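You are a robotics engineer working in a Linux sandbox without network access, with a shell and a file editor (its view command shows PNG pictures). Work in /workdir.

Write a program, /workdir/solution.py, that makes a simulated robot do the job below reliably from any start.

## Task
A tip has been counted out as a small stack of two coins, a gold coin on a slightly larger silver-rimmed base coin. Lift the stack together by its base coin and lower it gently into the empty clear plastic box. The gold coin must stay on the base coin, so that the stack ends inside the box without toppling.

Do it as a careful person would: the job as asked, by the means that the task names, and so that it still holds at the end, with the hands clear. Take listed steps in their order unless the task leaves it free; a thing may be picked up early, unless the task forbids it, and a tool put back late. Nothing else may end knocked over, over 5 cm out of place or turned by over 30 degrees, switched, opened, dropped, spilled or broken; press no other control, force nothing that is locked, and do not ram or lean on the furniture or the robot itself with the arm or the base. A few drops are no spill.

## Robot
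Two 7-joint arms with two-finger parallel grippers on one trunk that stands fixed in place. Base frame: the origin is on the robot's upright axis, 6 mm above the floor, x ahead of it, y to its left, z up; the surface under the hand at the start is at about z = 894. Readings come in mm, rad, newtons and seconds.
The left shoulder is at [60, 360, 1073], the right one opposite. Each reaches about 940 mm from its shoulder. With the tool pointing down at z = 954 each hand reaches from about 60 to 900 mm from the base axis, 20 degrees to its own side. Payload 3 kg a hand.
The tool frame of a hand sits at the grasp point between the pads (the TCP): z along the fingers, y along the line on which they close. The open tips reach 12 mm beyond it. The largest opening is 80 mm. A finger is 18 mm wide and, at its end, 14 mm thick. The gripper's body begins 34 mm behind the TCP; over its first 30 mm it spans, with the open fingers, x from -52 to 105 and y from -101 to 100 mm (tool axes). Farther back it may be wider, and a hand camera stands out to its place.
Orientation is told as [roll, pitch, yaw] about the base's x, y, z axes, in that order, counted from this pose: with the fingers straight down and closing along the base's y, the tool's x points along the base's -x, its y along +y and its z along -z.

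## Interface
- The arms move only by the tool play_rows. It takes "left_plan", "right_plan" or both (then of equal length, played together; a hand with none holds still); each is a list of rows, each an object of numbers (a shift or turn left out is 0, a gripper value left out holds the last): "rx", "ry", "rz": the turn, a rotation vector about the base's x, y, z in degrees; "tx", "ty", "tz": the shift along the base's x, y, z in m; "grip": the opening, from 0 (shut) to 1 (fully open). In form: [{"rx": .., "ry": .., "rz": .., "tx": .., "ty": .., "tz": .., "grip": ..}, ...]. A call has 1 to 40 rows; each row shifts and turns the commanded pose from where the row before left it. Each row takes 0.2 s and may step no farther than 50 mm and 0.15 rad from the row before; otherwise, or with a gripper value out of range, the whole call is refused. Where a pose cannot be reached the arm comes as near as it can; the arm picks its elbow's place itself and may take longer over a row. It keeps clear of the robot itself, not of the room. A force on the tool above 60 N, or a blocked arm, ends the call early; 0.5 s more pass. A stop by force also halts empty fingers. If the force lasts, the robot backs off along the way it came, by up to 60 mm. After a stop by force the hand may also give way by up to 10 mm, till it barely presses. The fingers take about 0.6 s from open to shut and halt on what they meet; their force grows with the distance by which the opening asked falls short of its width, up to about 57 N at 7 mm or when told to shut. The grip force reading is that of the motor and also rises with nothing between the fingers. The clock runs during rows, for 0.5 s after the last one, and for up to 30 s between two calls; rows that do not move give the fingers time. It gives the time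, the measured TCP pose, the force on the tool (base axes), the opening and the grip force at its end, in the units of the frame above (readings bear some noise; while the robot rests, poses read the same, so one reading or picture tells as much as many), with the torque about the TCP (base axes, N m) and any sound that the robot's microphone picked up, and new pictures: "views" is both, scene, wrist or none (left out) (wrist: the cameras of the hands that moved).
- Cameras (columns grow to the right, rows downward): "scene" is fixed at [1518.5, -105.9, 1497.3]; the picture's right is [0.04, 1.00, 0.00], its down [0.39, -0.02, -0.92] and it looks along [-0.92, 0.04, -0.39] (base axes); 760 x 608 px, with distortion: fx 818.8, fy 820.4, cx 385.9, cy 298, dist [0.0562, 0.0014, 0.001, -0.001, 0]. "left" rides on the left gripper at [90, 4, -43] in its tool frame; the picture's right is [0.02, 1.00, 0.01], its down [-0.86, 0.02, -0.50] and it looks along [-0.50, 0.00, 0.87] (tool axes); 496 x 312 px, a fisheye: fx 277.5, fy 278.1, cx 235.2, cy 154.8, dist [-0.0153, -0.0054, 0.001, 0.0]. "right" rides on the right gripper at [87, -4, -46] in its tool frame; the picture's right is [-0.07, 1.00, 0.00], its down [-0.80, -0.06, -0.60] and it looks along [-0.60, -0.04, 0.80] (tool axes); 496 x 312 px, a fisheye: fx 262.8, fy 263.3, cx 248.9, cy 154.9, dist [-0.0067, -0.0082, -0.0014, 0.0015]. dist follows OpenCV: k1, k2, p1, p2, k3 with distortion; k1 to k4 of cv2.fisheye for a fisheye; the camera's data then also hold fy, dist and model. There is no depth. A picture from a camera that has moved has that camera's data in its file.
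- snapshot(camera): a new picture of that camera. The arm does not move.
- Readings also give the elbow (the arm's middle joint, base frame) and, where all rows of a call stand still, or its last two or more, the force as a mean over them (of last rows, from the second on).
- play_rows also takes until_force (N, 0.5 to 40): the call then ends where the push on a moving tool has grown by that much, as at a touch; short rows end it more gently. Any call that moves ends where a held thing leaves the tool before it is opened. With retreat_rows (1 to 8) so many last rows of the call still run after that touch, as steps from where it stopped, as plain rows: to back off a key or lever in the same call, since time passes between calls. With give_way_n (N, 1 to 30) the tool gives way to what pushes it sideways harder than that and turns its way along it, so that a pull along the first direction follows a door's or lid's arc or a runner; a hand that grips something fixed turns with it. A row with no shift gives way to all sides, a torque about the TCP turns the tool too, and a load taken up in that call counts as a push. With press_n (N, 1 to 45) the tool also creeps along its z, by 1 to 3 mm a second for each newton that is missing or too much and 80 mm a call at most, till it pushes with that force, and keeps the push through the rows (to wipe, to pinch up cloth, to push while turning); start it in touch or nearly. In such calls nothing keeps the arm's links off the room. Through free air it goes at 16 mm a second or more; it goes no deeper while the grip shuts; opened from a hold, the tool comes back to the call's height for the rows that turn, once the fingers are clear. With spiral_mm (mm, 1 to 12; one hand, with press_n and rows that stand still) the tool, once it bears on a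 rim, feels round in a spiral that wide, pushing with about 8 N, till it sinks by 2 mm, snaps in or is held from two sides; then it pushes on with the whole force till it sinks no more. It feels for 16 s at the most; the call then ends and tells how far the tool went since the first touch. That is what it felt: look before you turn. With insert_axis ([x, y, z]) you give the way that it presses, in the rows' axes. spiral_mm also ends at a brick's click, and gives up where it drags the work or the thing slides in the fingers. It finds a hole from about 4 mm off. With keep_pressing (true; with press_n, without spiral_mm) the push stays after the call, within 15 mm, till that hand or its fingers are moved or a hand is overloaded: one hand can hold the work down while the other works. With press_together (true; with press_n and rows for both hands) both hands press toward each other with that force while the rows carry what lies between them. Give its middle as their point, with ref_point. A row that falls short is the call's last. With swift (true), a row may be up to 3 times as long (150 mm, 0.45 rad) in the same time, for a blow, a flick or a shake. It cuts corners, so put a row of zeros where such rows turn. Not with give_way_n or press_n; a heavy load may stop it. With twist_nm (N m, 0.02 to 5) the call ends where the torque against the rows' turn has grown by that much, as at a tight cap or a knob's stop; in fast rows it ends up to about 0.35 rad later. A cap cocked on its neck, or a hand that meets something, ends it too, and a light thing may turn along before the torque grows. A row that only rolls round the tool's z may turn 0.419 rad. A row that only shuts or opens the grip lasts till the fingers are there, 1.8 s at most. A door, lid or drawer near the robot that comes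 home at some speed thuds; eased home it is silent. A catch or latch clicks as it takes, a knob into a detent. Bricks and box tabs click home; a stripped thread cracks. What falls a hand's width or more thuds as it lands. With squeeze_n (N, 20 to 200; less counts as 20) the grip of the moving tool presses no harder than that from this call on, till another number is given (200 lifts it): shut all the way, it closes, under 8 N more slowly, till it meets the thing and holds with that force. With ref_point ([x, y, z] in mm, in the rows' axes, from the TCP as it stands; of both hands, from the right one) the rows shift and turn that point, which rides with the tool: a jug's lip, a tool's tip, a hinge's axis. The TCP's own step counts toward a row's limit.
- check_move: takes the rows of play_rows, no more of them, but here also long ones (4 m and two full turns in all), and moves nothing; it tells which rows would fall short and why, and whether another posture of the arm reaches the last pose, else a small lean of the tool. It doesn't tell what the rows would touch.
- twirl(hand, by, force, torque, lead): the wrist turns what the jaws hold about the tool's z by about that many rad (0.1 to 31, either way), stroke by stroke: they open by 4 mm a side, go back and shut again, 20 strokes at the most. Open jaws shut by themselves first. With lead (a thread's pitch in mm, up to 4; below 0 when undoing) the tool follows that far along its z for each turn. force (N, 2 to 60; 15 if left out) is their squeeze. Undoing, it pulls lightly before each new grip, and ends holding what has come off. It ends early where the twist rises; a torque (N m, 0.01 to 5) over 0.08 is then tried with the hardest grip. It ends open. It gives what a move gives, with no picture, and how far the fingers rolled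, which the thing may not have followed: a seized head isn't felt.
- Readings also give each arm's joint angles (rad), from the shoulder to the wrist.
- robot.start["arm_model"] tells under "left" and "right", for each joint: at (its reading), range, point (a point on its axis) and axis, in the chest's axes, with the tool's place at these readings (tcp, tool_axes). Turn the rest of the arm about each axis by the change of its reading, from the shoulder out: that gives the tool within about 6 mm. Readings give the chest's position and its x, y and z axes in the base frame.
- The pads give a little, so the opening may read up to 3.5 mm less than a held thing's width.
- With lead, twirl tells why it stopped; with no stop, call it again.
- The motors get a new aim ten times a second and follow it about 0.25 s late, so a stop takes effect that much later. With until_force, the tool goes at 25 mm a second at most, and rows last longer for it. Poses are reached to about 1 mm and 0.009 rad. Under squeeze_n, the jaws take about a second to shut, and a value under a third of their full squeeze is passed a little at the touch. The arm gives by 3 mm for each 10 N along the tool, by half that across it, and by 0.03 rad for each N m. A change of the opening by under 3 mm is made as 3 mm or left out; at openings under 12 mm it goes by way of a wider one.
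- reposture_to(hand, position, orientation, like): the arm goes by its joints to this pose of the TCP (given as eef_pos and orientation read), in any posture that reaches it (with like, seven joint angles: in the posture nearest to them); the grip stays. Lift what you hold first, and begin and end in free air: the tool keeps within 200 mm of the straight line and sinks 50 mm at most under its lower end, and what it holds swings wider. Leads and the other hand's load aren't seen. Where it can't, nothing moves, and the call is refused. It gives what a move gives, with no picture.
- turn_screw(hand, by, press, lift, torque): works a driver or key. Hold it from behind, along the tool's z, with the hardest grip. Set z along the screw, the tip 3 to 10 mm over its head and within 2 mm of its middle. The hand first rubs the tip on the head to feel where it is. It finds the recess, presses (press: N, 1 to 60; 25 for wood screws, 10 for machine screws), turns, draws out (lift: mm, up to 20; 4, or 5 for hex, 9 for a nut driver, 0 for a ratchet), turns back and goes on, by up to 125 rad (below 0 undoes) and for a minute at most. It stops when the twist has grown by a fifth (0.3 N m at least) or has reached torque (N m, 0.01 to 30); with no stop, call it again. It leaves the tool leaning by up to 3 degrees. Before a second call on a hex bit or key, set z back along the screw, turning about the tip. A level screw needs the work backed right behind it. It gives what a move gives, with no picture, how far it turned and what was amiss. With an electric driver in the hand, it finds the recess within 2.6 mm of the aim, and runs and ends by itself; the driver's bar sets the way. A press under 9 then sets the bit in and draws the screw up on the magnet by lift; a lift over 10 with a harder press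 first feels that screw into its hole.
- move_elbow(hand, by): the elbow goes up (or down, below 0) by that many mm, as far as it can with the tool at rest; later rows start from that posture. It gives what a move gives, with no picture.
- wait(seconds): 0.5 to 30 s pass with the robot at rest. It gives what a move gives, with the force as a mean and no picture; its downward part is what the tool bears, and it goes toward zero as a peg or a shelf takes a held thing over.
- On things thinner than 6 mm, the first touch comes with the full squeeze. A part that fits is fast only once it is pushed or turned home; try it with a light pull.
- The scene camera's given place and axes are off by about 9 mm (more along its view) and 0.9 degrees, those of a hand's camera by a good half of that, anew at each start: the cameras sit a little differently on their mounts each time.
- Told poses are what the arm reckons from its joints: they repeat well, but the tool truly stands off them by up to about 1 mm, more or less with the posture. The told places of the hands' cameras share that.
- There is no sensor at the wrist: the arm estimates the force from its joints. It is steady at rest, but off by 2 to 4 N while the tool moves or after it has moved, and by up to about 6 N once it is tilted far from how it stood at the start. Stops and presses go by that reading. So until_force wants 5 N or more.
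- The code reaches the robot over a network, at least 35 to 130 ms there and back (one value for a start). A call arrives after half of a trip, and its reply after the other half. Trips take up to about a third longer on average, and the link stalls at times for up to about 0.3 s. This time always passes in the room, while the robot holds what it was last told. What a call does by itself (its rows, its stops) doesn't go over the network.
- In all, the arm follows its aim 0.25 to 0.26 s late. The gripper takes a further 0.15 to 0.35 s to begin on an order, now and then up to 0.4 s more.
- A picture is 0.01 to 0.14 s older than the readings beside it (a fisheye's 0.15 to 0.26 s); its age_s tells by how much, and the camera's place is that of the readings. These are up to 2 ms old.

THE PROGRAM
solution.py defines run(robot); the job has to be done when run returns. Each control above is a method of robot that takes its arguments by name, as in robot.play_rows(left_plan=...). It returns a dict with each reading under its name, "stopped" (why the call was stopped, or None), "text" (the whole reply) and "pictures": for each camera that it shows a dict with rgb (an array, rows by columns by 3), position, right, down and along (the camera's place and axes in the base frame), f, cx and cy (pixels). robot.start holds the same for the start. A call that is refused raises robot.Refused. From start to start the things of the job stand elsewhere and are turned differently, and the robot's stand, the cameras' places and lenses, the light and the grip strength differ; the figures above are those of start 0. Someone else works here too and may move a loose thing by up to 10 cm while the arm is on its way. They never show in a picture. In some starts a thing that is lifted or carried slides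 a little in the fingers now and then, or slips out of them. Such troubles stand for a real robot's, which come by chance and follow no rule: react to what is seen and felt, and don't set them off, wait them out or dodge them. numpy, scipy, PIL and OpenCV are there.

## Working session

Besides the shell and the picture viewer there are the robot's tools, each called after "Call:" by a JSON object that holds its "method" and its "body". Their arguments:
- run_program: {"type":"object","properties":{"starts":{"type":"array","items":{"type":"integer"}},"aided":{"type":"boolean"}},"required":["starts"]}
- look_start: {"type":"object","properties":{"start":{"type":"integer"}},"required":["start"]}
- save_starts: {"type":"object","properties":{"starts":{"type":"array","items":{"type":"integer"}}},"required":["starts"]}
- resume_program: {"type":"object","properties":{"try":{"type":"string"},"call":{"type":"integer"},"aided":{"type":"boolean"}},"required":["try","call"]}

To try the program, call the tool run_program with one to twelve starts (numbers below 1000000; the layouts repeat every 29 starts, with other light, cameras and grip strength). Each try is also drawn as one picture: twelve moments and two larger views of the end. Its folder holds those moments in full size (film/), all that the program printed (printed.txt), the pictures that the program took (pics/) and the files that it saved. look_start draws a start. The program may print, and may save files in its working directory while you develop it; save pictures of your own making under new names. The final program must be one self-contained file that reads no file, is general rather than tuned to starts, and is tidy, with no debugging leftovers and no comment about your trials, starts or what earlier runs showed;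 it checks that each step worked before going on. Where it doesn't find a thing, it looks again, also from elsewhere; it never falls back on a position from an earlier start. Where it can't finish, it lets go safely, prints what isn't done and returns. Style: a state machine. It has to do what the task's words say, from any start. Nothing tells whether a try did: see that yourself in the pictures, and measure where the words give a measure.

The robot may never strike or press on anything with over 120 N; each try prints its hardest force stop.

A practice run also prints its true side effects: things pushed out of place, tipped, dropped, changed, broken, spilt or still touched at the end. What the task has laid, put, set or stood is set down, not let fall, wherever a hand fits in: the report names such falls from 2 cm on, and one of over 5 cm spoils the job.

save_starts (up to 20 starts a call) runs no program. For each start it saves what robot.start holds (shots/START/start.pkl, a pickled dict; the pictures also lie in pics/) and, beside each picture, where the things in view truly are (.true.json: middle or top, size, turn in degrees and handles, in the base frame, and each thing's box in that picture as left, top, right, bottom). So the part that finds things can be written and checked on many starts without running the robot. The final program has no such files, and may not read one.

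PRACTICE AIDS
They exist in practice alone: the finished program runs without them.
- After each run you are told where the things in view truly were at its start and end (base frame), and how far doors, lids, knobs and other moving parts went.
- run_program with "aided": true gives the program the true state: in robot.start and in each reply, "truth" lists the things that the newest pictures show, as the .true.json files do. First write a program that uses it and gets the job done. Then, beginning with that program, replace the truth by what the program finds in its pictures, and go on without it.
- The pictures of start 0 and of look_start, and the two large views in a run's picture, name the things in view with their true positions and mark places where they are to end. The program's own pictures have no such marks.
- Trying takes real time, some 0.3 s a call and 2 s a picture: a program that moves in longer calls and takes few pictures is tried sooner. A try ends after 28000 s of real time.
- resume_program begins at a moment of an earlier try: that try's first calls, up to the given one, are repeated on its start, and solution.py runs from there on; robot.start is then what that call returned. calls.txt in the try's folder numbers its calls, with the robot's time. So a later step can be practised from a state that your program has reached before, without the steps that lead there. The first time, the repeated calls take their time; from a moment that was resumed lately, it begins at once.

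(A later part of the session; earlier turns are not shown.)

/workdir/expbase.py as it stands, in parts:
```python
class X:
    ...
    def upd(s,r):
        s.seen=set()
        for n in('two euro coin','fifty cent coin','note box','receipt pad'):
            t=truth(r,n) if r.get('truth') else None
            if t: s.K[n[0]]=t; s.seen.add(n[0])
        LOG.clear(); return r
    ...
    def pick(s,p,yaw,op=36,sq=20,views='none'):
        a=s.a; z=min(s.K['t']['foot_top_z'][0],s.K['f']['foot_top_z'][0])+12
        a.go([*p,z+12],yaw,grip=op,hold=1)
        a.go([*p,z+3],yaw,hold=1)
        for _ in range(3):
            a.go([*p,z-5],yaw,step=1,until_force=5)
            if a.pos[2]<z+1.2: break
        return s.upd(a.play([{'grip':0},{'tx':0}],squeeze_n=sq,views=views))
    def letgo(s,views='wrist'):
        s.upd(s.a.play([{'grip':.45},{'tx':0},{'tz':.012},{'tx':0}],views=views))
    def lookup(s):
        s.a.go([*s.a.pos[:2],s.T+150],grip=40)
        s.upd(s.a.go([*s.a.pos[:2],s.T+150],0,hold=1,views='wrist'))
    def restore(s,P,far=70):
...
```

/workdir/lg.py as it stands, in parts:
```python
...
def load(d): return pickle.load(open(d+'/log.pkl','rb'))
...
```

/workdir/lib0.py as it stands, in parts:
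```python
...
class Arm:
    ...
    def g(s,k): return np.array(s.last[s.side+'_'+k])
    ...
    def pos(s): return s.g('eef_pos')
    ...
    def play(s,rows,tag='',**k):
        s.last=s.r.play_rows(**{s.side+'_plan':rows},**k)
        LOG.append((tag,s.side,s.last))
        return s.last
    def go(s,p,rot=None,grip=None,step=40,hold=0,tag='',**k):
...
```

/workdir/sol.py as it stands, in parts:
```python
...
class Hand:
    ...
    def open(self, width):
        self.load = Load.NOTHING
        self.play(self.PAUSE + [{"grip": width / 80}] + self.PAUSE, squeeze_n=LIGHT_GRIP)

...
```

```bash
cd /workdir && cat > exp_drop.py <<'E'
def run(robot):
    try: run2(robot)
    except robot.Refused: pass
def run2(robot):
    x=X(robot); a=x.a; T=x.T; out=[]
    D=x.C+[-135,-45]
    for i in range(N):
        deep,null,op,sq=CONDS[i%len(CONDS)]
        if i and not x.restore(D,75): break
        th=np.radians(x.K['r']['yaw']+90)
        R=np.array([[np.cos(th),-np.sin(th)],[np.sin(th),np.cos(th)]])
        u=R@np.array([1,-1])/2**.5; yaw=np.degrees(th)-45
        corner=lambda:np.array(x.K['r']['centre'][:2],float)+R@[-74,52.5]
        if i: x.pick((x.C+x.G)/2,yaw+85); x.letgo('none')
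        x.pick(a.pos[:2] if i else x.C,yaw)
        if deep:
            a.go([*a.pos[:2],T+22],yaw); x.upd(a.go([*(corner()+7*u),T+22],yaw,step=15,hold=1,views='wrist'))
            if a.g('grip_width')>23.5:
                q=corner()+6.5*u+a.pos[:2]-x.C
                a.go([*q,T+18.7],yaw,hold=1)
                a.play([{'grip':.45},{'tx':0}])
                a.go([*(q-5*u),T+19],yaw); a.go([*(q-5*u),T+13],yaw,step=2,hold=1,until_force=8)
                x.upd(a.play([{'grip':0},{'tx':0}],squeeze_n=20))
        o0=a.g('orientation')
        a.go([*a.pos[:2],T+30],step=25)
        a.go([*D,T+50.6],Rot.from_euler('xyz',o0),step=15,hold=2)
        n=0; hist=[]
        while True:
            e=np.degrees(np.linalg.norm((a.g('orientation')-o0)[:2])); hist.append(round(e,2))
            if not null or n==5 or e<.1: break
            a.go(a.pos,Rot.from_euler('xyz',o0),hold=1); n+=1
        x.upd(a.play([{'tx':0}],views='wrist'))
        pre=dict(w=float(a.g('grip_width')),tilt=x.K['t']['tilt'],off=(x.G-x.C).tolist(),h=x.K['t']['centre'][2]-T,lean=hist,o0=o0,o=a.g('orientation'))
        c0=x.C
        x.upd(a.play([{'grip':op/80},{'tx':0},{'tx':0},{'tx':0}],squeeze_n=sq,views='wrist'))
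        if not {'t','f'}<=x.seen and np.linalg.norm(x.G-x.C)>3 or max(x.K[k]['centre'][2] for k in 'tf')>T+15: x.lookup()
        out.append((CONDS[i%len(CONDS)],pre,float(np.linalg.norm(x.G-x.C)),float(np.linalg.norm(x.C-c0))))
        pickle.dump(out,open('drops.pkl','wb'))
        if max(x.K[k]['centre'][2] for k in 'tf')>T+15: break
N=60
CONDS=[(1,0,30,20),(1,1,30,20),(1,1,46,200),(0,0,30,20),(0,1,30,20),(0,1,46,200)]
E
cat lib0.py expbase.py exp_drop.py > solution.py
cat > drops2.py <<'E'
import pickle,sys,numpy as np,collections
D=collections.defaultdict(list); A=[]
for d in sys.argv[1:]:
    L=pickle.load(open(d+'/drops.pkl','rb')); print(d,len(L),end='; ')
    for c,pre,off,sh in L:
        if pre['w']>23.5 and np.hypot(*pre['off'])<2.5 and pre['h']>15: D[c].append('%.0f'%off); A.append((pre['lean'][-1],off,min(pre['tilt'],180-pre['tilt']),np.hypot(*pre['off'])))
    for c in D: D[c].append('|')
print()
for c,v in sorted(D.items()): print(c,' '.join(v))
A=np.array(A)
for k,name,bins in((0,'lean',[0,.1,.2,.35,2]),(2,'tilt',[0,.5,1.5,9]),(3,'preoff',[0,.5,1.2,3])):
  for lo,hi in zip(bins,bins[1:]):
    m=(A[:,k]>=lo)&(A[:,k]<hi)
    if m.any(): print(name,lo,m.sum(),'median %.1f  >4: %.2f  >9: %.2f'%(np.median(A[m,1]),(A[m,1]>4).mean(),(A[m,1]>9).mean()))
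E
```

```text
(no output)
```

Call:
{"method": "run_program", "body": {"starts": [14,43,72,25], "aided": true}}

```text
start 14: the program ran to its end; ended at 1946 s after 1184 calls; force stops 0; side effects: none; picture: runs/017_start14/film.png
truly, at the start (base frame, mm): two euro coin middle [692.0, 72.0, 913.0], turned -93.0 degrees; note box middle [653.0, -225.0, 950.0], turned 142.0 degrees; fifty cent coin middle [692.0, 72.0, 916.0], turned -93.0 degrees; receipt pad middle [692.0, 72.0, 909.0], turned -93.0 degrees; player card middle [789.0, -80.0, 954.0], turned -93.0 degrees; player card middle [825.0, -82.0, 954.0], turned -93.0 degrees; ok key middle [853.0, 38.0, 940.0], slid to -0.0 (shut 0.0, open 2.0); pay out key middle [855.0, 90.0, 940.0], slid to -0.0 (shut 0.0, open 2.0)
truly, at the end (base frame, mm): two euro coin middle [558.0, 27.0, 907.0], turned -81.0 degrees; note box middle [653.0, -225.0, 950.0], turned 142.0 degrees; fifty cent coin middle [558.0, 28.0, 910.0], turned 170.0 degrees; receipt pad middle [683.0, 80.0, 909.0], turned -93.0 degrees; player card middle [789.0, -80.0, 954.0], turned -93.0 degrees; player card middle [825.0, -82.0, 954.0], turned -93.0 degrees; ok key middle [853.0, 38.0, 940.0], slid to -0.0 (shut 0.0, open 2.0); pay out key middle [855.0, 90.0, 940.0], slid to -0.0 (shut 0.0, open 2.0); player card middle [861.0, -83.0, 954.0], turned -93.0 degrees; card rack middle [859.0, -83.0, 919.0], turned -93.0 degrees; zero key middle [813.0, -182.0, 926.0], slid to -0.0 (shut 0.0, open 2.0); plus ten key middle [890.0, 36.0, 940.0], slid to -0.0 (shut 0.0, open 2.0); plus five key middle [893.0, 88.0, 940.0], slid to -0.0 (shut 0.0, open 2.0); comma key middle [811.0, -210.0, 926.0], slid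 to -0.0 (shut 0.0, open 2.0); one key middle [838.0, -184.0, 926.0], slid to -0.0 (shut 0.0, open 2.0); player card middle [897.0, -85.0, 954.0], turned -93.0 degrees
truly, parts that move: ok key slides from 0 (shut) to 2 (open) mm: -0 at the start, -0 to -0 on the way, -0 at the end; pay out key slides from 0 (shut) to 2 (open) mm: -0 at the start, -0 to -0 on the way, -0 at the end; plus ten key slides from 0 (shut) to 2 (open) mm: -0 at the start, -0 to -0 on the way, -0 at the end; plus five key slides from 0 (shut) to 2 (open) mm: -0 at the start, -0 to -0 on the way, -0 at the end; zero key slides from 0 (shut) to 2 (open) mm: -0 at the start, -0 to -0 on the way, -0 at the end; one key slides from 0 (shut) to 2 (open) mm: -0 at the start, -0 to -0 on the way, -0 at the end; comma key slides from 0 (shut) to 2 (open) mm: -0 at the start, -0 to -0 on the way, -0 at the end; equals key slides from 0 (shut) to 2 (open) mm: -0 at the start, -0 to -0 on the way, -0 at the end

start 43: the program ran to its end; ended at 1085 s after 667 calls; force stops 0; side effects: tub coin was pushed out of place; picture: runs/017_start43/film.png
truly, at the start (base frame, mm): two euro coin middle [692.0, 72.0, 913.0], turned -93.0 degrees; note box middle [653.0, -225.0, 950.0], turned 142.0 degrees; fifty cent coin middle [692.0, 72.0, 916.0], turned -93.0 degrees; receipt pad middle [692.0, 72.0, 909.0], turned -93.0 degrees; player card middle [789.0, -80.0, 954.0], turned -93.0 degrees; player card middle [825.0, -82.0, 954.0], turned -93.0 degrees; ok key middle [853.0, 38.0, 940.0], slid to -0.0 (shut 0.0, open 2.0); pay out key middle [855.0, 90.0, 940.0], slid to -0.0 (shut 0.0, open 2.0)
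truly, at the end (base frame, mm): 
truly, parts that move: ok key slides from 0 (shut) to 2 (open) mm: -0 at the start, -0 to -0 on the way, -0 at the end; pay out key slides from 0 (shut) to 2 (open) mm: -0 at the start, -0 to -0 on the way, -0 at the end; plus five key slides from 0 (shut) to 2 (open) mm: -0 at the start, -0 to -0 on the way, -0 at the end; plus ten key slides from 0 (shut) to 2 (open) mm: -0 at the start, -0 to -0 on the way, -0 at the end; zero key slides from 0 (shut) to 2 (open) mm: -0 at the start, -0 to -0 on the way, -0 at the end; comma key slides from 0 (shut) to 2 (open) mm: -0 at the start, -0 to -0 on the way, -0 at the end; one key slides from 0 (shut) to 2 (open) mm: -0 at the start, -0 to -0 on the way, -0 at the end; equals key slides from 0 (shut) to 2 (open) mm: -0 at the start, -0 to -0 on the way, -0 at the end

start 72: the program ran to its end; ended at 859 s after 492 calls; force stops 0; side effects: tub coin was pushed out of place; picture: runs/017_start72/film.png
truly, at the start (base frame, mm): two euro coin middle [692.0, 72.0, 913.0], turned -93.0 degrees; note box middle [653.0, -225.0, 950.0], turned 142.0 degrees; fifty cent coin middle [692.0, 72.0, 916.0], turned -93.0 degrees; receipt pad middle [692.0, 72.0, 909.0], turned -93.0 degrees
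truly, at the end (base frame, mm): two euro coin middle [575.0, 10.0, 907.0], turned -31.0 degrees; note box middle [653.0, -225.0, 950.0], turned 142.0 degrees; fifty cent coin middle [578.0, 45.0, 908.0], turned -163.0 degrees; receipt pad middle [671.0, 71.0, 909.0], turned -101.0 degrees; player card middle [789.0, -80.0, 954.0], turned -93.0 degrees; player card middle [825.0, -82.0, 954.0], turned -93.0 degrees; ok key middle [853.0, 38.0, 940.0], slid to -0.0 (shut 0.0, open 2.0); pay out key middle [855.0, 90.0, 940.0], slid to -0.0 (shut 0.0, open 2.0); card rack middle [859.0, -83.0, 919.0], turned -93.0 degrees; player card middle [861.0, -83.0, 954.0], turned -93.0 degrees; zero key middle [813.0, -182.0, 926.0], slid to -0.0 (shut 0.0, open 2.0); plus ten key middle [890.0, 36.0, 940.0], slid to -0.0 (shut 0.0, open 2.0); comma key middle [811.0, -210.0, 926.0], slid to -0.0 (shut 0.0, open 2.0); plus five key middle [893.0, 88.0, 940.0], slid to -0.0 (shut 0.0, open 2.0); one key middle [838.0, -184.0, 926.0], slid to -0.0 (shut 0.0, open 2.0); equals key middle [810.0, -238.0, 926.0], slid to -0.0 (shut 0.0, open 2.0)
truly, parts that move: ok key slides from 0 (shut) to 2 (open) mm: -0 at the start, -0 to -0 on the way, -0 at the end; pay out key slides from 0 (shut) to 2 (open) mm: -0 at the start, -0 to -0 on the way, -0 at the end; plus ten key slides from 0 (shut) to 2 (open) mm: -0 at the start, -0 to -0 on the way, -0 at the end; plus five key slides from 0 (shut) to 2 (open) mm: -0 at the start, -0 to -0 on the way, -0 at the end; zero key slides from 0 (shut) to 2 (open) mm: -0 at the start, -0 to -0 on the way, -0 at the end; one key slides from 0 (shut) to 2 (open) mm: -0 at the start, -0 to -0 on the way, -0 at the end; comma key slides from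 0 (shut) to 2 (open) mm: -0 at the start, -0 to -0 on the way, -0 at the end; equals key slides from 0 (shut) to 2 (open) mm: -0 at the start, -0 to -0 on the way, -0 at the end

start 25: the program ran to its end; ended at 29 s after 19 calls; force stops 0; side effects: none; picture: runs/017_start25/film.png
truly, at the start (base frame, mm): two euro coin middle [668.0, 30.0, 905.0], turned -97.0 degrees; note box middle [672.0, -259.0, 942.0], turned 6.0 degrees; plus key middle [762.0, -315.0, 918.0], slid to -0.0 (shut 0.0, open 2.0); equals key middle [765.0, -287.0, 918.0], slid to -0.0 (shut 0.0, open 2.0); ten euro banknote middle [786.0, -385.0, 903.0], its own corners [[720.0, -413.0, 903.0], [846.0, -424.0, 903.0], [852.0, -357.0, 903.0], [726.0, -346.0, 903.0]], 100% lying open; minus key middle [788.0, -318.0, 918.0], slid to -0.0 (shut 0.0, open 2.0); fifty cent coin middle [668.0, 30.0, 908.0], turned -97.0 degrees; comma key middle [769.0, -259.0, 918.0], slid to -0.0 (shut 0.0, open 2.0); receipt pad middle [668.0, 30.0, 901.0], turned -97.0 degrees; three key middle [791.0, -290.0, 918.0], slid to -0.0 (shut 0.0, open 2.0); times key middle [814.0, -321.0, 918.0], slid to -0.0 (shut 0.0, open 2.0); zero key middle [772.0, -231.0, 918.0], slid to -0.0 (shut 0.0, open 2.0); two key middle [794.0, -262.0, 918.0], slid to -0.0 (shut 0.0, open 2.0); six key middle [817.0, -293.0, 918.0], slid to -0.0 (shut 0.0, open 2.0); one key middle [798.0, -234.0, 918.0], slid to -0.0 (shut 0.0, open 2.0); clear key middle [840.0, -324.0, 918.0], slid to -0.0 (shut 0.0, open 2.0)
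truly, at the end (base frame, mm): 
truly, parts that move: plus key slides from 0 (shut) to 2 (open) mm: -0 at the start, -0 to -0 on the way, -0 at the end; equals key slides from 0 (shut) to 2 (open) mm: -0 at the start, -0 to -0 on the way, -0 at the end; minus key slides from 0 (shut) to 2 (open) mm: -0 at the start, -0 to -0 on the way, -0 at the end; comma key slides from 0 (shut) to 2 (open) mm: -0 at the start, -0 to -0 on the way, -0 at the end; three key slides from 0 (shut) to 2 (open) mm: -0 at the start, -0 to -0 on the way, -0 at the end; times key slides from 0 (shut) to 2 (open) mm: -0 at the start, -0 to -0 on the way, -0 at the end; zero key slides from 0 (shut) to 2 (open) mm: -0 at the start, -0 to -0 on the way, -0 at the end; two key slides from 0 (shut) to 2 (open) mm: -0 at the start, -0 to -0 on the way, -0 at the end
```

```bash
cd /workdir; python drops2.py runs/017*; python -c "
import pickle
print([list(map(float,l[1]['lean'])) for l in pickle.load(open('/workdir/runs/017_start14/drops.pkl','rb'))][:24])"
```

```text
runs/017_start14 60; runs/017_start25 1; runs/017_start43 31; runs/017_start72 20; 
(0, 0, 30, 20) 2 1 1 2 0 1 2 1 0 0 | | 8 6 9 3 | 31 11 1 |
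(0, 1, 30, 20) 0 0 0 0 0 0 1 6 0 5 | | 4 23 1 0 | 9 0 28 |
(0, 1, 46, 200) 0 0 3 1 0 8 1 0 2 1 | | 9 1 25 1 4 | 1 1 2 |
(1, 0, 30, 20) 16 27 19 1 1 1 7 7 0 9 | 0 | 16 2 27 17 3 1 | 26 2 26 76 |
(1, 1, 30, 20) 11 4 1 18 16 2 1 2 2 1 | | 27 1 3 4 19 | 25 31 34 33 |
(1, 1, 46, 200) 25 13 21 33 6 1 21 1 27 15 | | 2 21 8 21 25 | 5 9 25 |
lean 0 95 median 2.2  >4: 0.44  >9: 0.31
lean 0.1 7 median 16.2  >4: 0.86  >9: 0.71
lean 0.2 1 median 0.0  >4: 0.00  >9: 0.00
lean 0.35 7 median 3.0  >4: 0.43  >9: 0.43
tilt 0 106 median 2.9  >4: 0.46  >9: 0.33
tilt 0.5 4 median 9.4  >4: 0.50  >9: 0.50
preoff 0 81 median 2.2  >4: 0.41  >9: 0.30
preoff 0.5 28 median 9.0  >4: 0.64  >9: 0.46
preoff 1.2 1 median 1.0  >4: 0.00  >9: 0.00
[[0.0], [0.0], [0.06], [0.06], [0.0], [0.37, 0.18, 0.18, 0.18, 0.29, 0.29], [0.0], [0.0], [0.0], [0.0], [0.0], [0.0], [0.37], [0.0], [0.49, 0.0], [0.0], [0.49, 0.11, 0.0], [0.0], [0.13], [0.0], [0.06], [0.0], [0.0], [0.0]]
```

```bash
cd /workdir; tail -5 runs/017_start25/calls.txt | cut -c1-220; ls runs/017_start25/pics | tail; ls runs/017_start43/pics | tail -3; python - <<'E'
from PIL import Image
import glob
fs=sorted(glob.glob('runs/017_start25/pics/*left*.png'))[-2:]+sorted(glob.glob('runs/017_start43/pics/*left*.png'),key=lambda f:int(f.split('/')[-1].split('_')[0]))[-1:]
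print(fs)
W=Image.new('RGB',(496*3,312))
for i,f in enumerate(fs): W.paste(Image.open(f),(496*i,0))
W.save('v/m.png')
E
```

```text
15 22.6 s play_rows
16 23.4 s play_rows
17 25.2 s play_rows
18 26.4 s play_rows
19 28.5 s play_rows
002_left.json
002_left.png
010_left.json
010_left.png
020_left.json
020_left.png
021_left.json
021_left.png
023_left.json
023_left.png
724_left.png
726_left.json
726_left.png
['runs/017_start25/pics/021_left.png', 'runs/017_start25/pics/023_left.png', 'runs/017_start43/pics/726_left.png']
```

View /workdir/v/m.png

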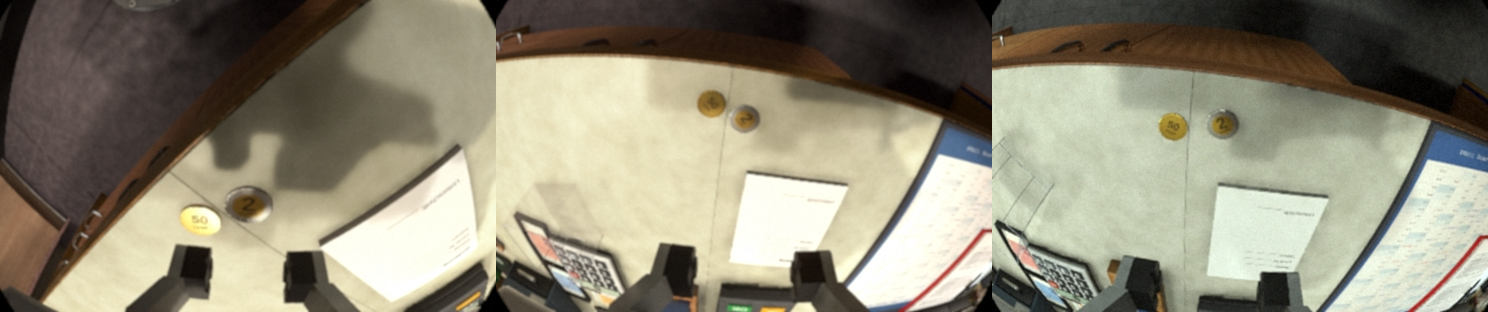

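```bash
cd /workdir && python - <<'E'
import pickle,glob,numpy as np
for f in sorted(glob.glob('runs/017*/drops.pkl')):
    L=pickle.load(open(f,'rb'))
    for deep in (1,0):
        print(f[5:16],deep,' '.join('%.1f/%d:%d(%d)'%(p['w'],p['h'],o,s) for c,p,o,s in sorted(L,key=lambda l:l[1]['w']) if c[0]==deep))
E
```

```text
017_start14 1 24.4/46:15(4) 24.4/45:11(2) 24.4/44:25(3) 24.4/44:26(2) 24.4/45:3(1) 24.4/46:12(4) 24.4/46:19(3) 24.4/46:1(1) 24.4/46:21(4) 24.4/46:1(0) 24.4/45:33(1) 24.4/40:1(0) 24.4/45:5(1) 24.4/45:1(2) 24.4/46:7(1) 24.4/45:1(0) 24.4/39:2(0) 24.4/45:1(0) 24.4/45:2(1) 24.4/46:26(7) 24.4/40:1(1) 24.6/44:17(6) 24.6/45:15(7) 24.6/45:1(0) 24.6/46:2(2) 24.6/45:21(11) 24.6/45:7(5) 24.6/44:0(0) 24.6/45:9(7) 24.6/45:15(1)
017_start14 0 24.2/40:0(0) 24.2/39:0(0) 24.4/39:2(1) 24.4/39:0(0) 24.4/39:0(1) 24.4/39:1(1) 24.4/39:0(0) 24.4/40:1(0) 24.4/40:0(0) 24.4/40:3(0) 24.4/40:2(0) 24.4/39:0(1) 24.4/39:1(1) 24.4/39:0(0) 24.4/39:0(0) 24.4/39:1(1) 24.4/40:0(0) 24.4/39:7(0) 24.4/39:2(0) 24.4/39:1(0) 24.4/40:1(1) 24.4/39:1(0) 24.4/39:6(1) 24.4/39:0(1) 24.4/40:0(1) 24.4/39:0(0) 24.4/39:0(0) 24.4/40:5(2) 24.4/39:1(0) 24.6/39:2(1)
017_start25 1 24.4/45:0(0)
017_start25 0 
017_start43 1 24.4/46:16(5) 24.4/45:26(2) 24.4/45:2(1) 24.4/46:1(0) 24.4/46:21(1) 24.4/45:27(2) 24.4/45:3(2) 24.4/46:7(2) 24.4/46:17(8) 24.4/46:4(1) 24.4/46:21(4) 24.4/47:2(0) 24.4/45:25(2) 24.4/47:1(0) 24.8/45:2(1) 24.8/45:18(5)
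017_start43 0 22.8/1:2(0) 22.8/1:1(0) 24.1/39:9(1) 24.1/39:1(0) 24.4/39:8(1) 24.4/40:9(1) 24.4/39:5(2) 24.4/40:4(1) 24.4/39:1(1) 24.4/39:22(1) 24.4/40:24(2) 24.4/39:1(0) 24.4/40:3(0) 24.4/39:0(0) 24.4/39:3(0)
017_start72 1 24.3/44:24(5) 24.3/39:2(0) 24.3/46:25(14) 24.3/46:76(36) 24.6/45:25(7) 24.6/44:5(1) 24.6/44:30(2) 24.6/45:8(1) 24.6/45:25(9) 24.6/45:34(0) 24.6/46:32(2)
017_start72 0 24.3/39:31(1) 24.3/40:9(0) 24.3/39:1(1) 24.3/39:11(1) 24.3/40:0(0) 24.3/40:1(1) 24.3/40:1(1) 24.3/39:28(0) 24.3/39:2(0)
```

```bash
cd /workdir && cat > exp_drop.py <<'E'
def run(robot):
    try: run2(robot)
    except robot.Refused: pass
def run2(robot):
    x=X(robot); a=x.a; T=x.T; out=[]
    D=x.C+[-125,35]
    for i in range(N):
        cond=CONDS[i%len(CONDS)]; deep,fall,mode=cond
        if i and not x.restore(D,60): break
        th=np.radians(x.K['r']['yaw']+90)
        R=np.array([[np.cos(th),-np.sin(th)],[np.sin(th),np.cos(th)]])
        u=R@np.array([1,1])/2**.5; yaw=np.degrees(th)+45
        corner=lambda:np.array(x.K['r']['centre'][:2],float)+R@[-74,-52.5]
        if i and np.linalg.norm(x.G-x.C)>1.1: x.pick((x.C+x.G)/2,yaw-85); x.letgo()
        x.pick(x.C,yaw)
        if deep:
            a.go([*a.pos[:2],T+22],yaw); x.upd(a.go([*(corner()+7*u),T+22],yaw,step=25,hold=1,views='wrist'))
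            if a.g('grip_width')>23.5:
                q=corner()+6.5*u+a.pos[:2]-x.C
                a.go([*q,T+18.5],yaw,hold=1)
                a.play([{'grip':.45},{'tx':0}])
                a.go([*(q-4.5*u),T+19],yaw); a.go([*(q-4.5*u),T+18-deep],yaw,step=2,hold=1,until_force=14)
                x.upd(a.play([{'grip':0},{'tx':0}],squeeze_n=20))
        a.go([*a.pos[:2],T+30],step=25)
        x.upd(a.go([*D,T+12+fall-deep],yaw,step=20,hold=2,views='wrist'))
        pre=dict(w=float(a.g('grip_width')),tilt=x.K['t']['tilt'],off=(x.G-x.C).tolist(),h=x.K['t']['centre'][2]-T,lean=[0],deep=x.K['t']['centre'][2]-1.1-a.pos[2]+12)
        c0=x.C
        x.upd(MODES[mode](a))
        if not {'t','f'}<=x.seen and np.linalg.norm(x.G-x.C)>3 or max(x.K[k]['centre'][2] for k in 'tf')>T+15:
            x.lookup()
            if not {'t','f'}<=x.seen: x.upd(a.go([D[0]+60,D[1]+80,T+200],30,hold=1,views='both'))
        bad=max(x.K[k]['centre'][2] for k in 'tf')>T+15
        out.append((cond,pre,99. if bad else float(np.linalg.norm(x.G-x.C)),float(np.linalg.norm(x.C-c0))))
        pickle.dump(out,open('drops.pkl','wb'))
        if bad: break
Z={'tx':0}
MODES={'n':lambda a:a.play([{'grip':30/80},Z,Z],squeeze_n=20,views='wrist')}
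N=48
CONDS=[(0,45,'n'),(5.5,39,'n'),(1.5,40,'n'),(2.5,41,'n'),(3.5,42,'n'),(0,39,'n')]
E
cat lib0.py expbase.py exp_drop.py > solution.py
```

```text
(no output)
```

Call:
{"method": "run_program", "body": {"starts": [14,43,72,2914,2943], "aided": true}}

```text
start 14: the program ran to its end; ended at 1151 s after 729 calls; force stops 0; side effects: tub coin was pushed out of place; picture: runs/018_start14/film.png
truly, at the start (base frame, mm): two euro coin middle [692.0, 72.0, 913.0], turned -93.0 degrees; note box middle [653.0, -225.0, 950.0], turned 142.0 degrees; fifty cent coin middle [692.0, 72.0, 916.0], turned -93.0 degrees; receipt pad middle [692.0, 72.0, 909.0], turned -93.0 degrees; player card middle [789.0, -80.0, 954.0], turned -93.0 degrees; player card middle [825.0, -82.0, 954.0], turned -93.0 degrees; ok key middle [853.0, 38.0, 940.0], slid to -0.0 (shut 0.0, open 2.0); pay out key middle [855.0, 90.0, 940.0], slid to -0.0 (shut 0.0, open 2.0)
truly, at the end (base frame, mm): 
truly, parts that move: ok key slides from 0 (shut) to 2 (open) mm: -0 at the start, -0 to -0 on the way, -0 at the end; pay out key slides from 0 (shut) to 2 (open) mm: -0 at the start, -0 to -0 on the way, -0 at the end; plus ten key slides from 0 (shut) to 2 (open) mm: -0 at the start, -0 to -0 on the way, -0 at the end; plus five key slides from 0 (shut) to 2 (open) mm: -0 at the start, -0 to -0 on the way, -0 at the end; zero key slides from 0 (shut) to 2 (open) mm: -0 at the start, -0 to -0 on the way, -0 at the end; one key slides from 0 (shut) to 2 (open) mm: -0 at the start, -0 to -0 on the way, -0 at the end; comma key slides from 0 (shut) to 2 (open) mm: -0 at the start, -0 to -0 on the way, -0 at the end; left supply cupboard door turns from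 0 (shut) to 108 (open) degrees: 0 at the start, 0 to 0 on the way, 0 at the end

start 43: the program ran to its end; ended at 687 s after 427 calls; force stops 0; side effects: tub coin was pushed out of place; picture: runs/018_start43/film.png
truly, at the start (base frame, mm): two euro coin middle [692.0, 72.0, 913.0], turned -93.0 degrees; note box middle [653.0, -225.0, 950.0], turned 142.0 degrees; fifty cent coin middle [692.0, 72.0, 916.0], turned -93.0 degrees; receipt pad middle [692.0, 72.0, 909.0], turned -93.0 degrees; player card middle [789.0, -80.0, 954.0], turned -93.0 degrees; player card middle [825.0, -82.0, 954.0], turned -93.0 degrees; ok key middle [853.0, 38.0, 940.0], slid to -0.0 (shut 0.0, open 2.0); pay out key middle [855.0, 90.0, 940.0], slid to -0.0 (shut 0.0, open 2.0)
truly, at the end (base frame, mm): two euro coin middle [621.0, 27.0, 913.0], turned -82.0 degrees; note box middle [653.0, -225.0, 950.0], turned 142.0 degrees; fifty cent coin middle [567.0, 107.0, 908.0], turned 141.0 degrees; receipt pad middle [694.0, 70.0, 909.0], turned -93.0 degrees; pay out key middle [855.0, 90.0, 940.0], slid to -0.0 (shut 0.0, open 2.0); player card middle [789.0, -80.0, 954.0], turned -93.0 degrees; ok key middle [853.0, 38.0, 940.0], slid to -0.0 (shut 0.0, open 2.0); player card middle [825.0, -82.0, 954.0], turned -93.0 degrees; plus five key middle [893.0, 88.0, 940.0], slid to -0.0 (shut 0.0, open 2.0); plus ten key middle [890.0, 36.0, 940.0], slid to -0.0 (shut 0.0, open 2.0); player card middle [861.0, -83.0, 954.0], turned -93.0 degrees; card rack middle [859.0, -83.0, 919.0], turned -93.0 degrees; card terminal middle [922.0, 61.0, 934.0], turned -93.0 degrees; zero key middle [813.0, -182.0, 926.0], slid to -0.0 (shut 0.0, open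 2.0); player card middle [897.0, -85.0, 954.0], turned -93.0 degrees; one key middle [838.0, -184.0, 926.0], slid to -0.0 (shut 0.0, open 2.0)
truly, parts that move: ok key slides from 0 (shut) to 2 (open) mm: -0 at the start, -0 to -0 on the way, -0 at the end; pay out key slides from 0 (shut) to 2 (open) mm: -0 at the start, -0 to -0 on the way, -0 at the end; plus five key slides from 0 (shut) to 2 (open) mm: -0 at the start, -0 to -0 on the way, -0 at the end; plus ten key slides from 0 (shut) to 2 (open) mm: -0 at the start, -0 to -0 on the way, -0 at the end; zero key slides from 0 (shut) to 2 (open) mm: -0 at the start, -0 to -0 on the way, -0 at the end; one key slides from 0 (shut) to 2 (open) mm: -0 at the start, -0 to -0 on the way, -0 at the end; comma key slides from 0 (shut) to 2 (open) mm: -0 at the start, -0 to -0 on the way, -0 at the end; left supply cupboard door turns from 0 (shut) to 108 (open) degrees: 0 at the start, 0 to 0 on the way, 0 at the end

start 72: the program ran to its end; ended at 597 s after 349 calls; force stops 0; side effects: none; picture: runs/018_start72/film.png
truly, at the start (base frame, mm): two euro coin middle [692.0, 72.0, 913.0], turned -93.0 degrees; note box middle [653.0, -225.0, 950.0], turned 142.0 degrees; fifty cent coin middle [692.0, 72.0, 916.0], turned -93.0 degrees; receipt pad middle [692.0, 72.0, 909.0], turned -93.0 degrees
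truly, at the end (base frame, mm): two euro coin middle [606.0, 22.0, 907.0], turned -117.0 degrees; note box middle [653.0, -225.0, 950.0], turned 142.0 degrees; fifty cent coin middle [581.0, 20.0, 908.0], turned -72.0 degrees; receipt pad middle [701.0, 62.0, 909.0], turned -100.0 degrees; pay out key middle [855.0, 90.0, 940.0], slid to -0.0 (shut 0.0, open 2.0); player card middle [789.0, -80.0, 954.0], turned -93.0 degrees; ok key middle [853.0, 38.0, 940.0], slid to -0.0 (shut 0.0, open 2.0); player card middle [825.0, -82.0, 954.0], turned -93.0 degrees; plus five key middle [893.0, 88.0, 940.0], slid to -0.0 (shut 0.0, open 2.0); plus ten key middle [890.0, 36.0, 940.0], slid to -0.0 (shut 0.0, open 2.0); player card middle [861.0, -83.0, 954.0], turned -93.0 degrees; card rack middle [859.0, -83.0, 919.0], turned -93.0 degrees; card terminal middle [922.0, 61.0, 934.0], turned -93.0 degrees; zero key middle [813.0, -182.0, 926.0], slid to -0.0 (shut 0.0, open 2.0); player card middle [897.0, -85.0, 954.0], turned -93.0 degrees; one key middle [838.0, -184.0, 926.0], slid to -0.0 (shut 0.0, open 2.0)
truly, parts that move: ok key slides from 0 (shut) to 2 (open) mm: -0 at the start, -0 to -0 on the way, -0 at the end; pay out key slides from 0 (shut) to 2 (open) mm: -0 at the start, -0 to -0 on the way, -0 at the end; plus ten key slides from 0 (shut) to 2 (open) mm: -0 at the start, -0 to -0 on the way, -0 at the end; plus five key slides from 0 (shut) to 2 (open) mm: -0 at the start, -0 to -0 on the way, -0 at the end; zero key slides from 0 (shut) to 2 (open) mm: -0 at the start, -0 to -0 on the way, -0 at the end; one key slides from 0 (shut) to 2 (open) mm: -0 at the start, -0 to -0 on the way, -0 at the end; comma key slides from 0 (shut) to 2 (open) mm: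 -0 at the start, -0 to -0 on the way, -0 at the end; left supply cupboard door turns from 0 (shut) to 108 (open) degrees: 0 at the start, 0 to 0 on the way, 0 at the end

start 2914: the program ran to its end; ended at 954 s after 602 calls; force stops 0; side effects: tub coin was pushed out of place; picture: runs/018_start2914/film.png
truly, at the start (base frame, mm): two euro coin middle [692.0, 72.0, 913.0], turned -93.0 degrees; note box middle [653.0, -226.0, 950.0], turned 142.0 degrees; fifty cent coin middle [692.0, 72.0, 916.0], turned -93.0 degrees; receipt pad middle [692.0, 72.0, 909.0], turned -93.0 degrees; pay out key middle [855.0, 90.0, 940.0], slid to -0.0 (shut 0.0, open 2.0); ok key middle [853.0, 38.0, 940.0], slid to -0.0 (shut 0.0, open 2.0); plus five key middle [893.0, 88.0, 940.0], slid to -0.0 (shut 0.0, open 2.0); player card middle [789.0, -80.0, 954.0], turned -93.0 degrees; plus ten key middle [891.0, 36.0, 940.0], slid to -0.0 (shut 0.0, open 2.0); player card middle [825.0, -82.0, 954.0], turned -93.0 degrees; player card middle [861.0, -84.0, 954.0], turned -93.0 degrees; plus key middle [808.0, -267.0, 926.0], slid to -0.0 (shut 0.0, open 2.0); card terminal middle [922.0, 60.0, 934.0], turned -93.0 degrees; equals key middle [810.0, -239.0, 926.0], slid to -0.0 (shut 0.0, open 2.0); comma key middle [811.0, -211.0, 926.0], slid to -0.0 (shut 0.0, open 2.0); minus key middle [834.0, -268.0, 926.0], slid to -0.0 (shut 0.0, open 2.0)
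truly, at the end (base frame, mm): 
truly, parts that move: pay out key slides from 0 (shut) to 2 (open) mm: -0 at the start, -0 to -0 on the way, -0 at the end; ok key slides from 0 (shut) to 2 (open) mm: -0 at the start, -0 to -0 on the way, -0 at the end; plus five key slides from 0 (shut) to 2 (open) mm: -0 at the start, -0 to -0 on the way, -0 at the end; plus ten key slides from 0 (shut) to 2 (open) mm: -0 at the start, -0 to -0 on the way, -0 at the end; plus key slides from 0 (shut) to 2 (open) mm: -0 at the start, -0 to -0 on the way, -0 at the end; equals key slides from 0 (shut) to 2 (open) mm: -0 at the start, -0 to -0 on the way, -0 at the end; comma key slides from 0 (shut) to 2 (open) mm: -0 at the start, -0 to -0 on the way, -0 at the end; minus key slides from 0 (shut) to 2 (open) mm: -0 at the start, -0 to -0 on the way, -0 at the end

start 2943: the program ran to its end; ended at 127 s after 87 calls; force stops 0; side effects: tub coin is still touched; tub coin does not stay where it was left; tub coin does not stay where it was left; picture: runs/018_start2943/film.png
truly, at the start (base frame, mm): two euro coin middle [692.0, 72.0, 913.0], turned -93.0 degrees; note box middle [653.0, -225.0, 950.0], turned 142.0 degrees; fifty cent coin middle [692.0, 72.0, 916.0], turned -93.0 degrees; receipt pad middle [692.0, 72.0, 909.0], turned -93.0 degrees; pay out key middle [855.0, 90.0, 940.0], slid to -0.0 (shut 0.0, open 2.0); ok key middle [853.0, 38.0, 940.0], slid to -0.0 (shut 0.0, open 2.0); player card middle [789.0, -80.0, 954.0], turned -93.0 degrees
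truly, at the end (base frame, mm): two euro coin middle [571.0, 114.0, 1048.0], turned -127.0 degrees; note box middle [653.0, -225.0, 950.0], turned 142.0 degrees; fifty cent coin middle [572.0, 113.0, 1051.0], turned -124.0 degrees; receipt pad middle [690.0, 61.0, 909.0], turned -93.0 degrees; player card middle [789.0, -80.0, 954.0], turned -93.0 degrees; pay out key middle [855.0, 90.0, 940.0], slid to -0.0 (shut 0.0, open 2.0); ok key middle [853.0, 38.0, 940.0], slid to -0.0 (shut 0.0, open 2.0); player card middle [825.0, -82.0, 954.0], turned -93.0 degrees; plus five key middle [893.0, 88.0, 940.0], slid to -0.0 (shut 0.0, open 2.0); plus ten key middle [890.0, 36.0, 940.0], slid to -0.0 (shut 0.0, open 2.0); player card middle [861.0, -83.0, 954.0], turned -93.0 degrees; card rack middle [859.0, -83.0, 919.0], turned -93.0 degrees; card terminal middle [922.0, 61.0, 934.0], turned -93.0 degrees; player card middle [897.0, -85.0, 954.0], turned -93.0 degrees; zero key middle [813.0, -182.0, 926.0], slid to -0.0 (shut 0.0, open 2.0); one key middle [838.0, -184.0, 926.0], slid to -0.0 (shut 0.0, open 2.0)
truly, parts that move: pay out key slides from 0 (shut) to 2 (open) mm: -0 at the start, -0 to -0 on the way, -0 at the end; ok key slides from 0 (shut) to 2 (open) mm: -0 at the start, -0 to -0 on the way, -0 at the end; plus ten key slides from 0 (shut) to 2 (open) mm: -0 at the start, -0 to -0 on the way, -0 at the end; plus five key slides from 0 (shut) to 2 (open) mm: -0 at the start, -0 to -0 on the way, -0 at the end; zero key slides from 0 (shut) to 2 (open) mm: -0 at the start, -0 to -0 on the way, -0 at the end; one key slides from 0 (shut) to 2 (open) mm: -0 at the start, -0 to -0 on the way, -0 at the end; comma key slides from 0 (shut) to 2 (open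) mm: -0 at the start, -0 to -0 on the way, -0 at the end
```

```bash
cd /workdir; python drops2.py runs/018*
```

```text
runs/018_start14 44; runs/018_start2914 38; runs/018_start2943 5; runs/018_start43 27; runs/018_start72 17; 
(0, 39, 'n') 18 1 5 3 1 6 14 | 2 0 2 1 1 | | 2 1 5 | 1 26 |
(0, 45, 'n') 1 4 1 1 3 1 1 4 | 6 1 16 1 0 2 3 | 5 | 1 23 3 6 5 | 25 5 27 |
(1.5, 40, 'n') 11 27 27 0 1 3 1 | 6 0 1 2 0 0 | 5 | 1 3 0 2 | 10 2 1 |
(2.5, 41, 'n') 25 2 1 19 0 6 19 | 1 1 8 19 | 0 | 5 5 0 0 | 25 4 5 |
(3.5, 42, 'n') 1 1 1 1 6 16 2 | 1 1 26 8 10 1 | 99 | 3 1 3 0 | 29 26 |
(5.5, 39, 'n') 1 25 2 18 11 0 9 99 | 4 1 6 1 5 22 99 | 6 | 19 42 19 6 5 | 4 28 32 |
lean 0 125 median 3.2  >4: 0.46  >9: 0.27
tilt 0 98 median 3.0  >4: 0.44  >9: 0.27
tilt 0.5 27 median 5.0  >4: 0.56  >9: 0.30
preoff 0 76 median 3.1  >4: 0.47  >9: 0.29
preoff 0.5 42 median 3.4  >4: 0.45  >9: 0.29
preoff 1.2 7 median 3.0  >4: 0.43  >9: 0.00
```

```bash
cd /workdir && cat > exp_in.py <<'E'
def run(robot):
    x=X(robot); a=x.a; T=x.T
    th=np.radians(x.K['r']['yaw']+90)
    R=np.array([[np.cos(th),-np.sin(th)],[np.sin(th),np.cos(th)]])
    u=R@np.array([1,1])/2**.5; yaw=np.degrees(th)+45
    corner=lambda:np.array(x.K['r']['centre'][:2],float)+R@[-74,-52.5]
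    x.pick(x.C,yaw)
    a.go([*a.pos[:2],T+21],yaw); x.upd(a.go([*(corner()+7*u),T+21],yaw,step=25,hold=1,views='wrist'))
    q=corner()+6.5*u+a.pos[:2]-x.C
    a.go([*q,T+18.5],yaw,hold=1)
    a.play([{'grip':.45},{'tx':0}])
    a.go([*(q-4.5*u),T+19],yaw); a.go([*(q-4.5*u),T+18-DEEP],yaw,step=2,hold=1,until_force=14)
    a.play([{'grip':0},{'tx':0}],squeeze_n=SQ)
    a.go([*a.pos[:2],T+115],step=30)
    B=lambda:x.K['n']['centre'][:2]
    by=lambda:(x.K['n']['yaw'])%90-45
    x.upd(a.go([*B(),T+115],by(),hold=1,views='wrist'))
    a.go([*B(),T+112],by())
    a.go([*B(),T+59],by(),step=10)
    x.upd(a.go([*B(),T+48],by(),step=1,until_force=5,views='wrist'))
    pre='w%.1f d%.1f z%.1f'%(a.g('grip_width'),x.K['t']['centre'][2]-1.1-a.pos[2]+12,a.pos[2]-T)
    x.upd(a.play([{'tx':0},{'tx':0},{'grip':OP/80},{'tx':0},{'tx':0},{'tx':0}],squeeze_n=SQ,views='wrist'))
    print(pre,'OFF %.0f'%np.linalg.norm(x.G-x.C),x.K['f']['centre'][2]-x.K['t']['centre'][2],''.join(x.seen))
    a.go([*a.pos[:2],T+200])
    a.go([300,450,T+300],Rot.from_euler('x',60,degrees=True),views='wrist')
DEEP,SQ,OP=5,20,30
E
cat lib0.py expbase.py exp_in.py > solution.py; python -c "print([29*k+(14,17)[k%2] for k in range(200,212)])"
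```

```text
[5814, 5846, 5872, 5904, 5930, 5962, 5988, 6020, 6046, 6078, 6104, 6136]
```

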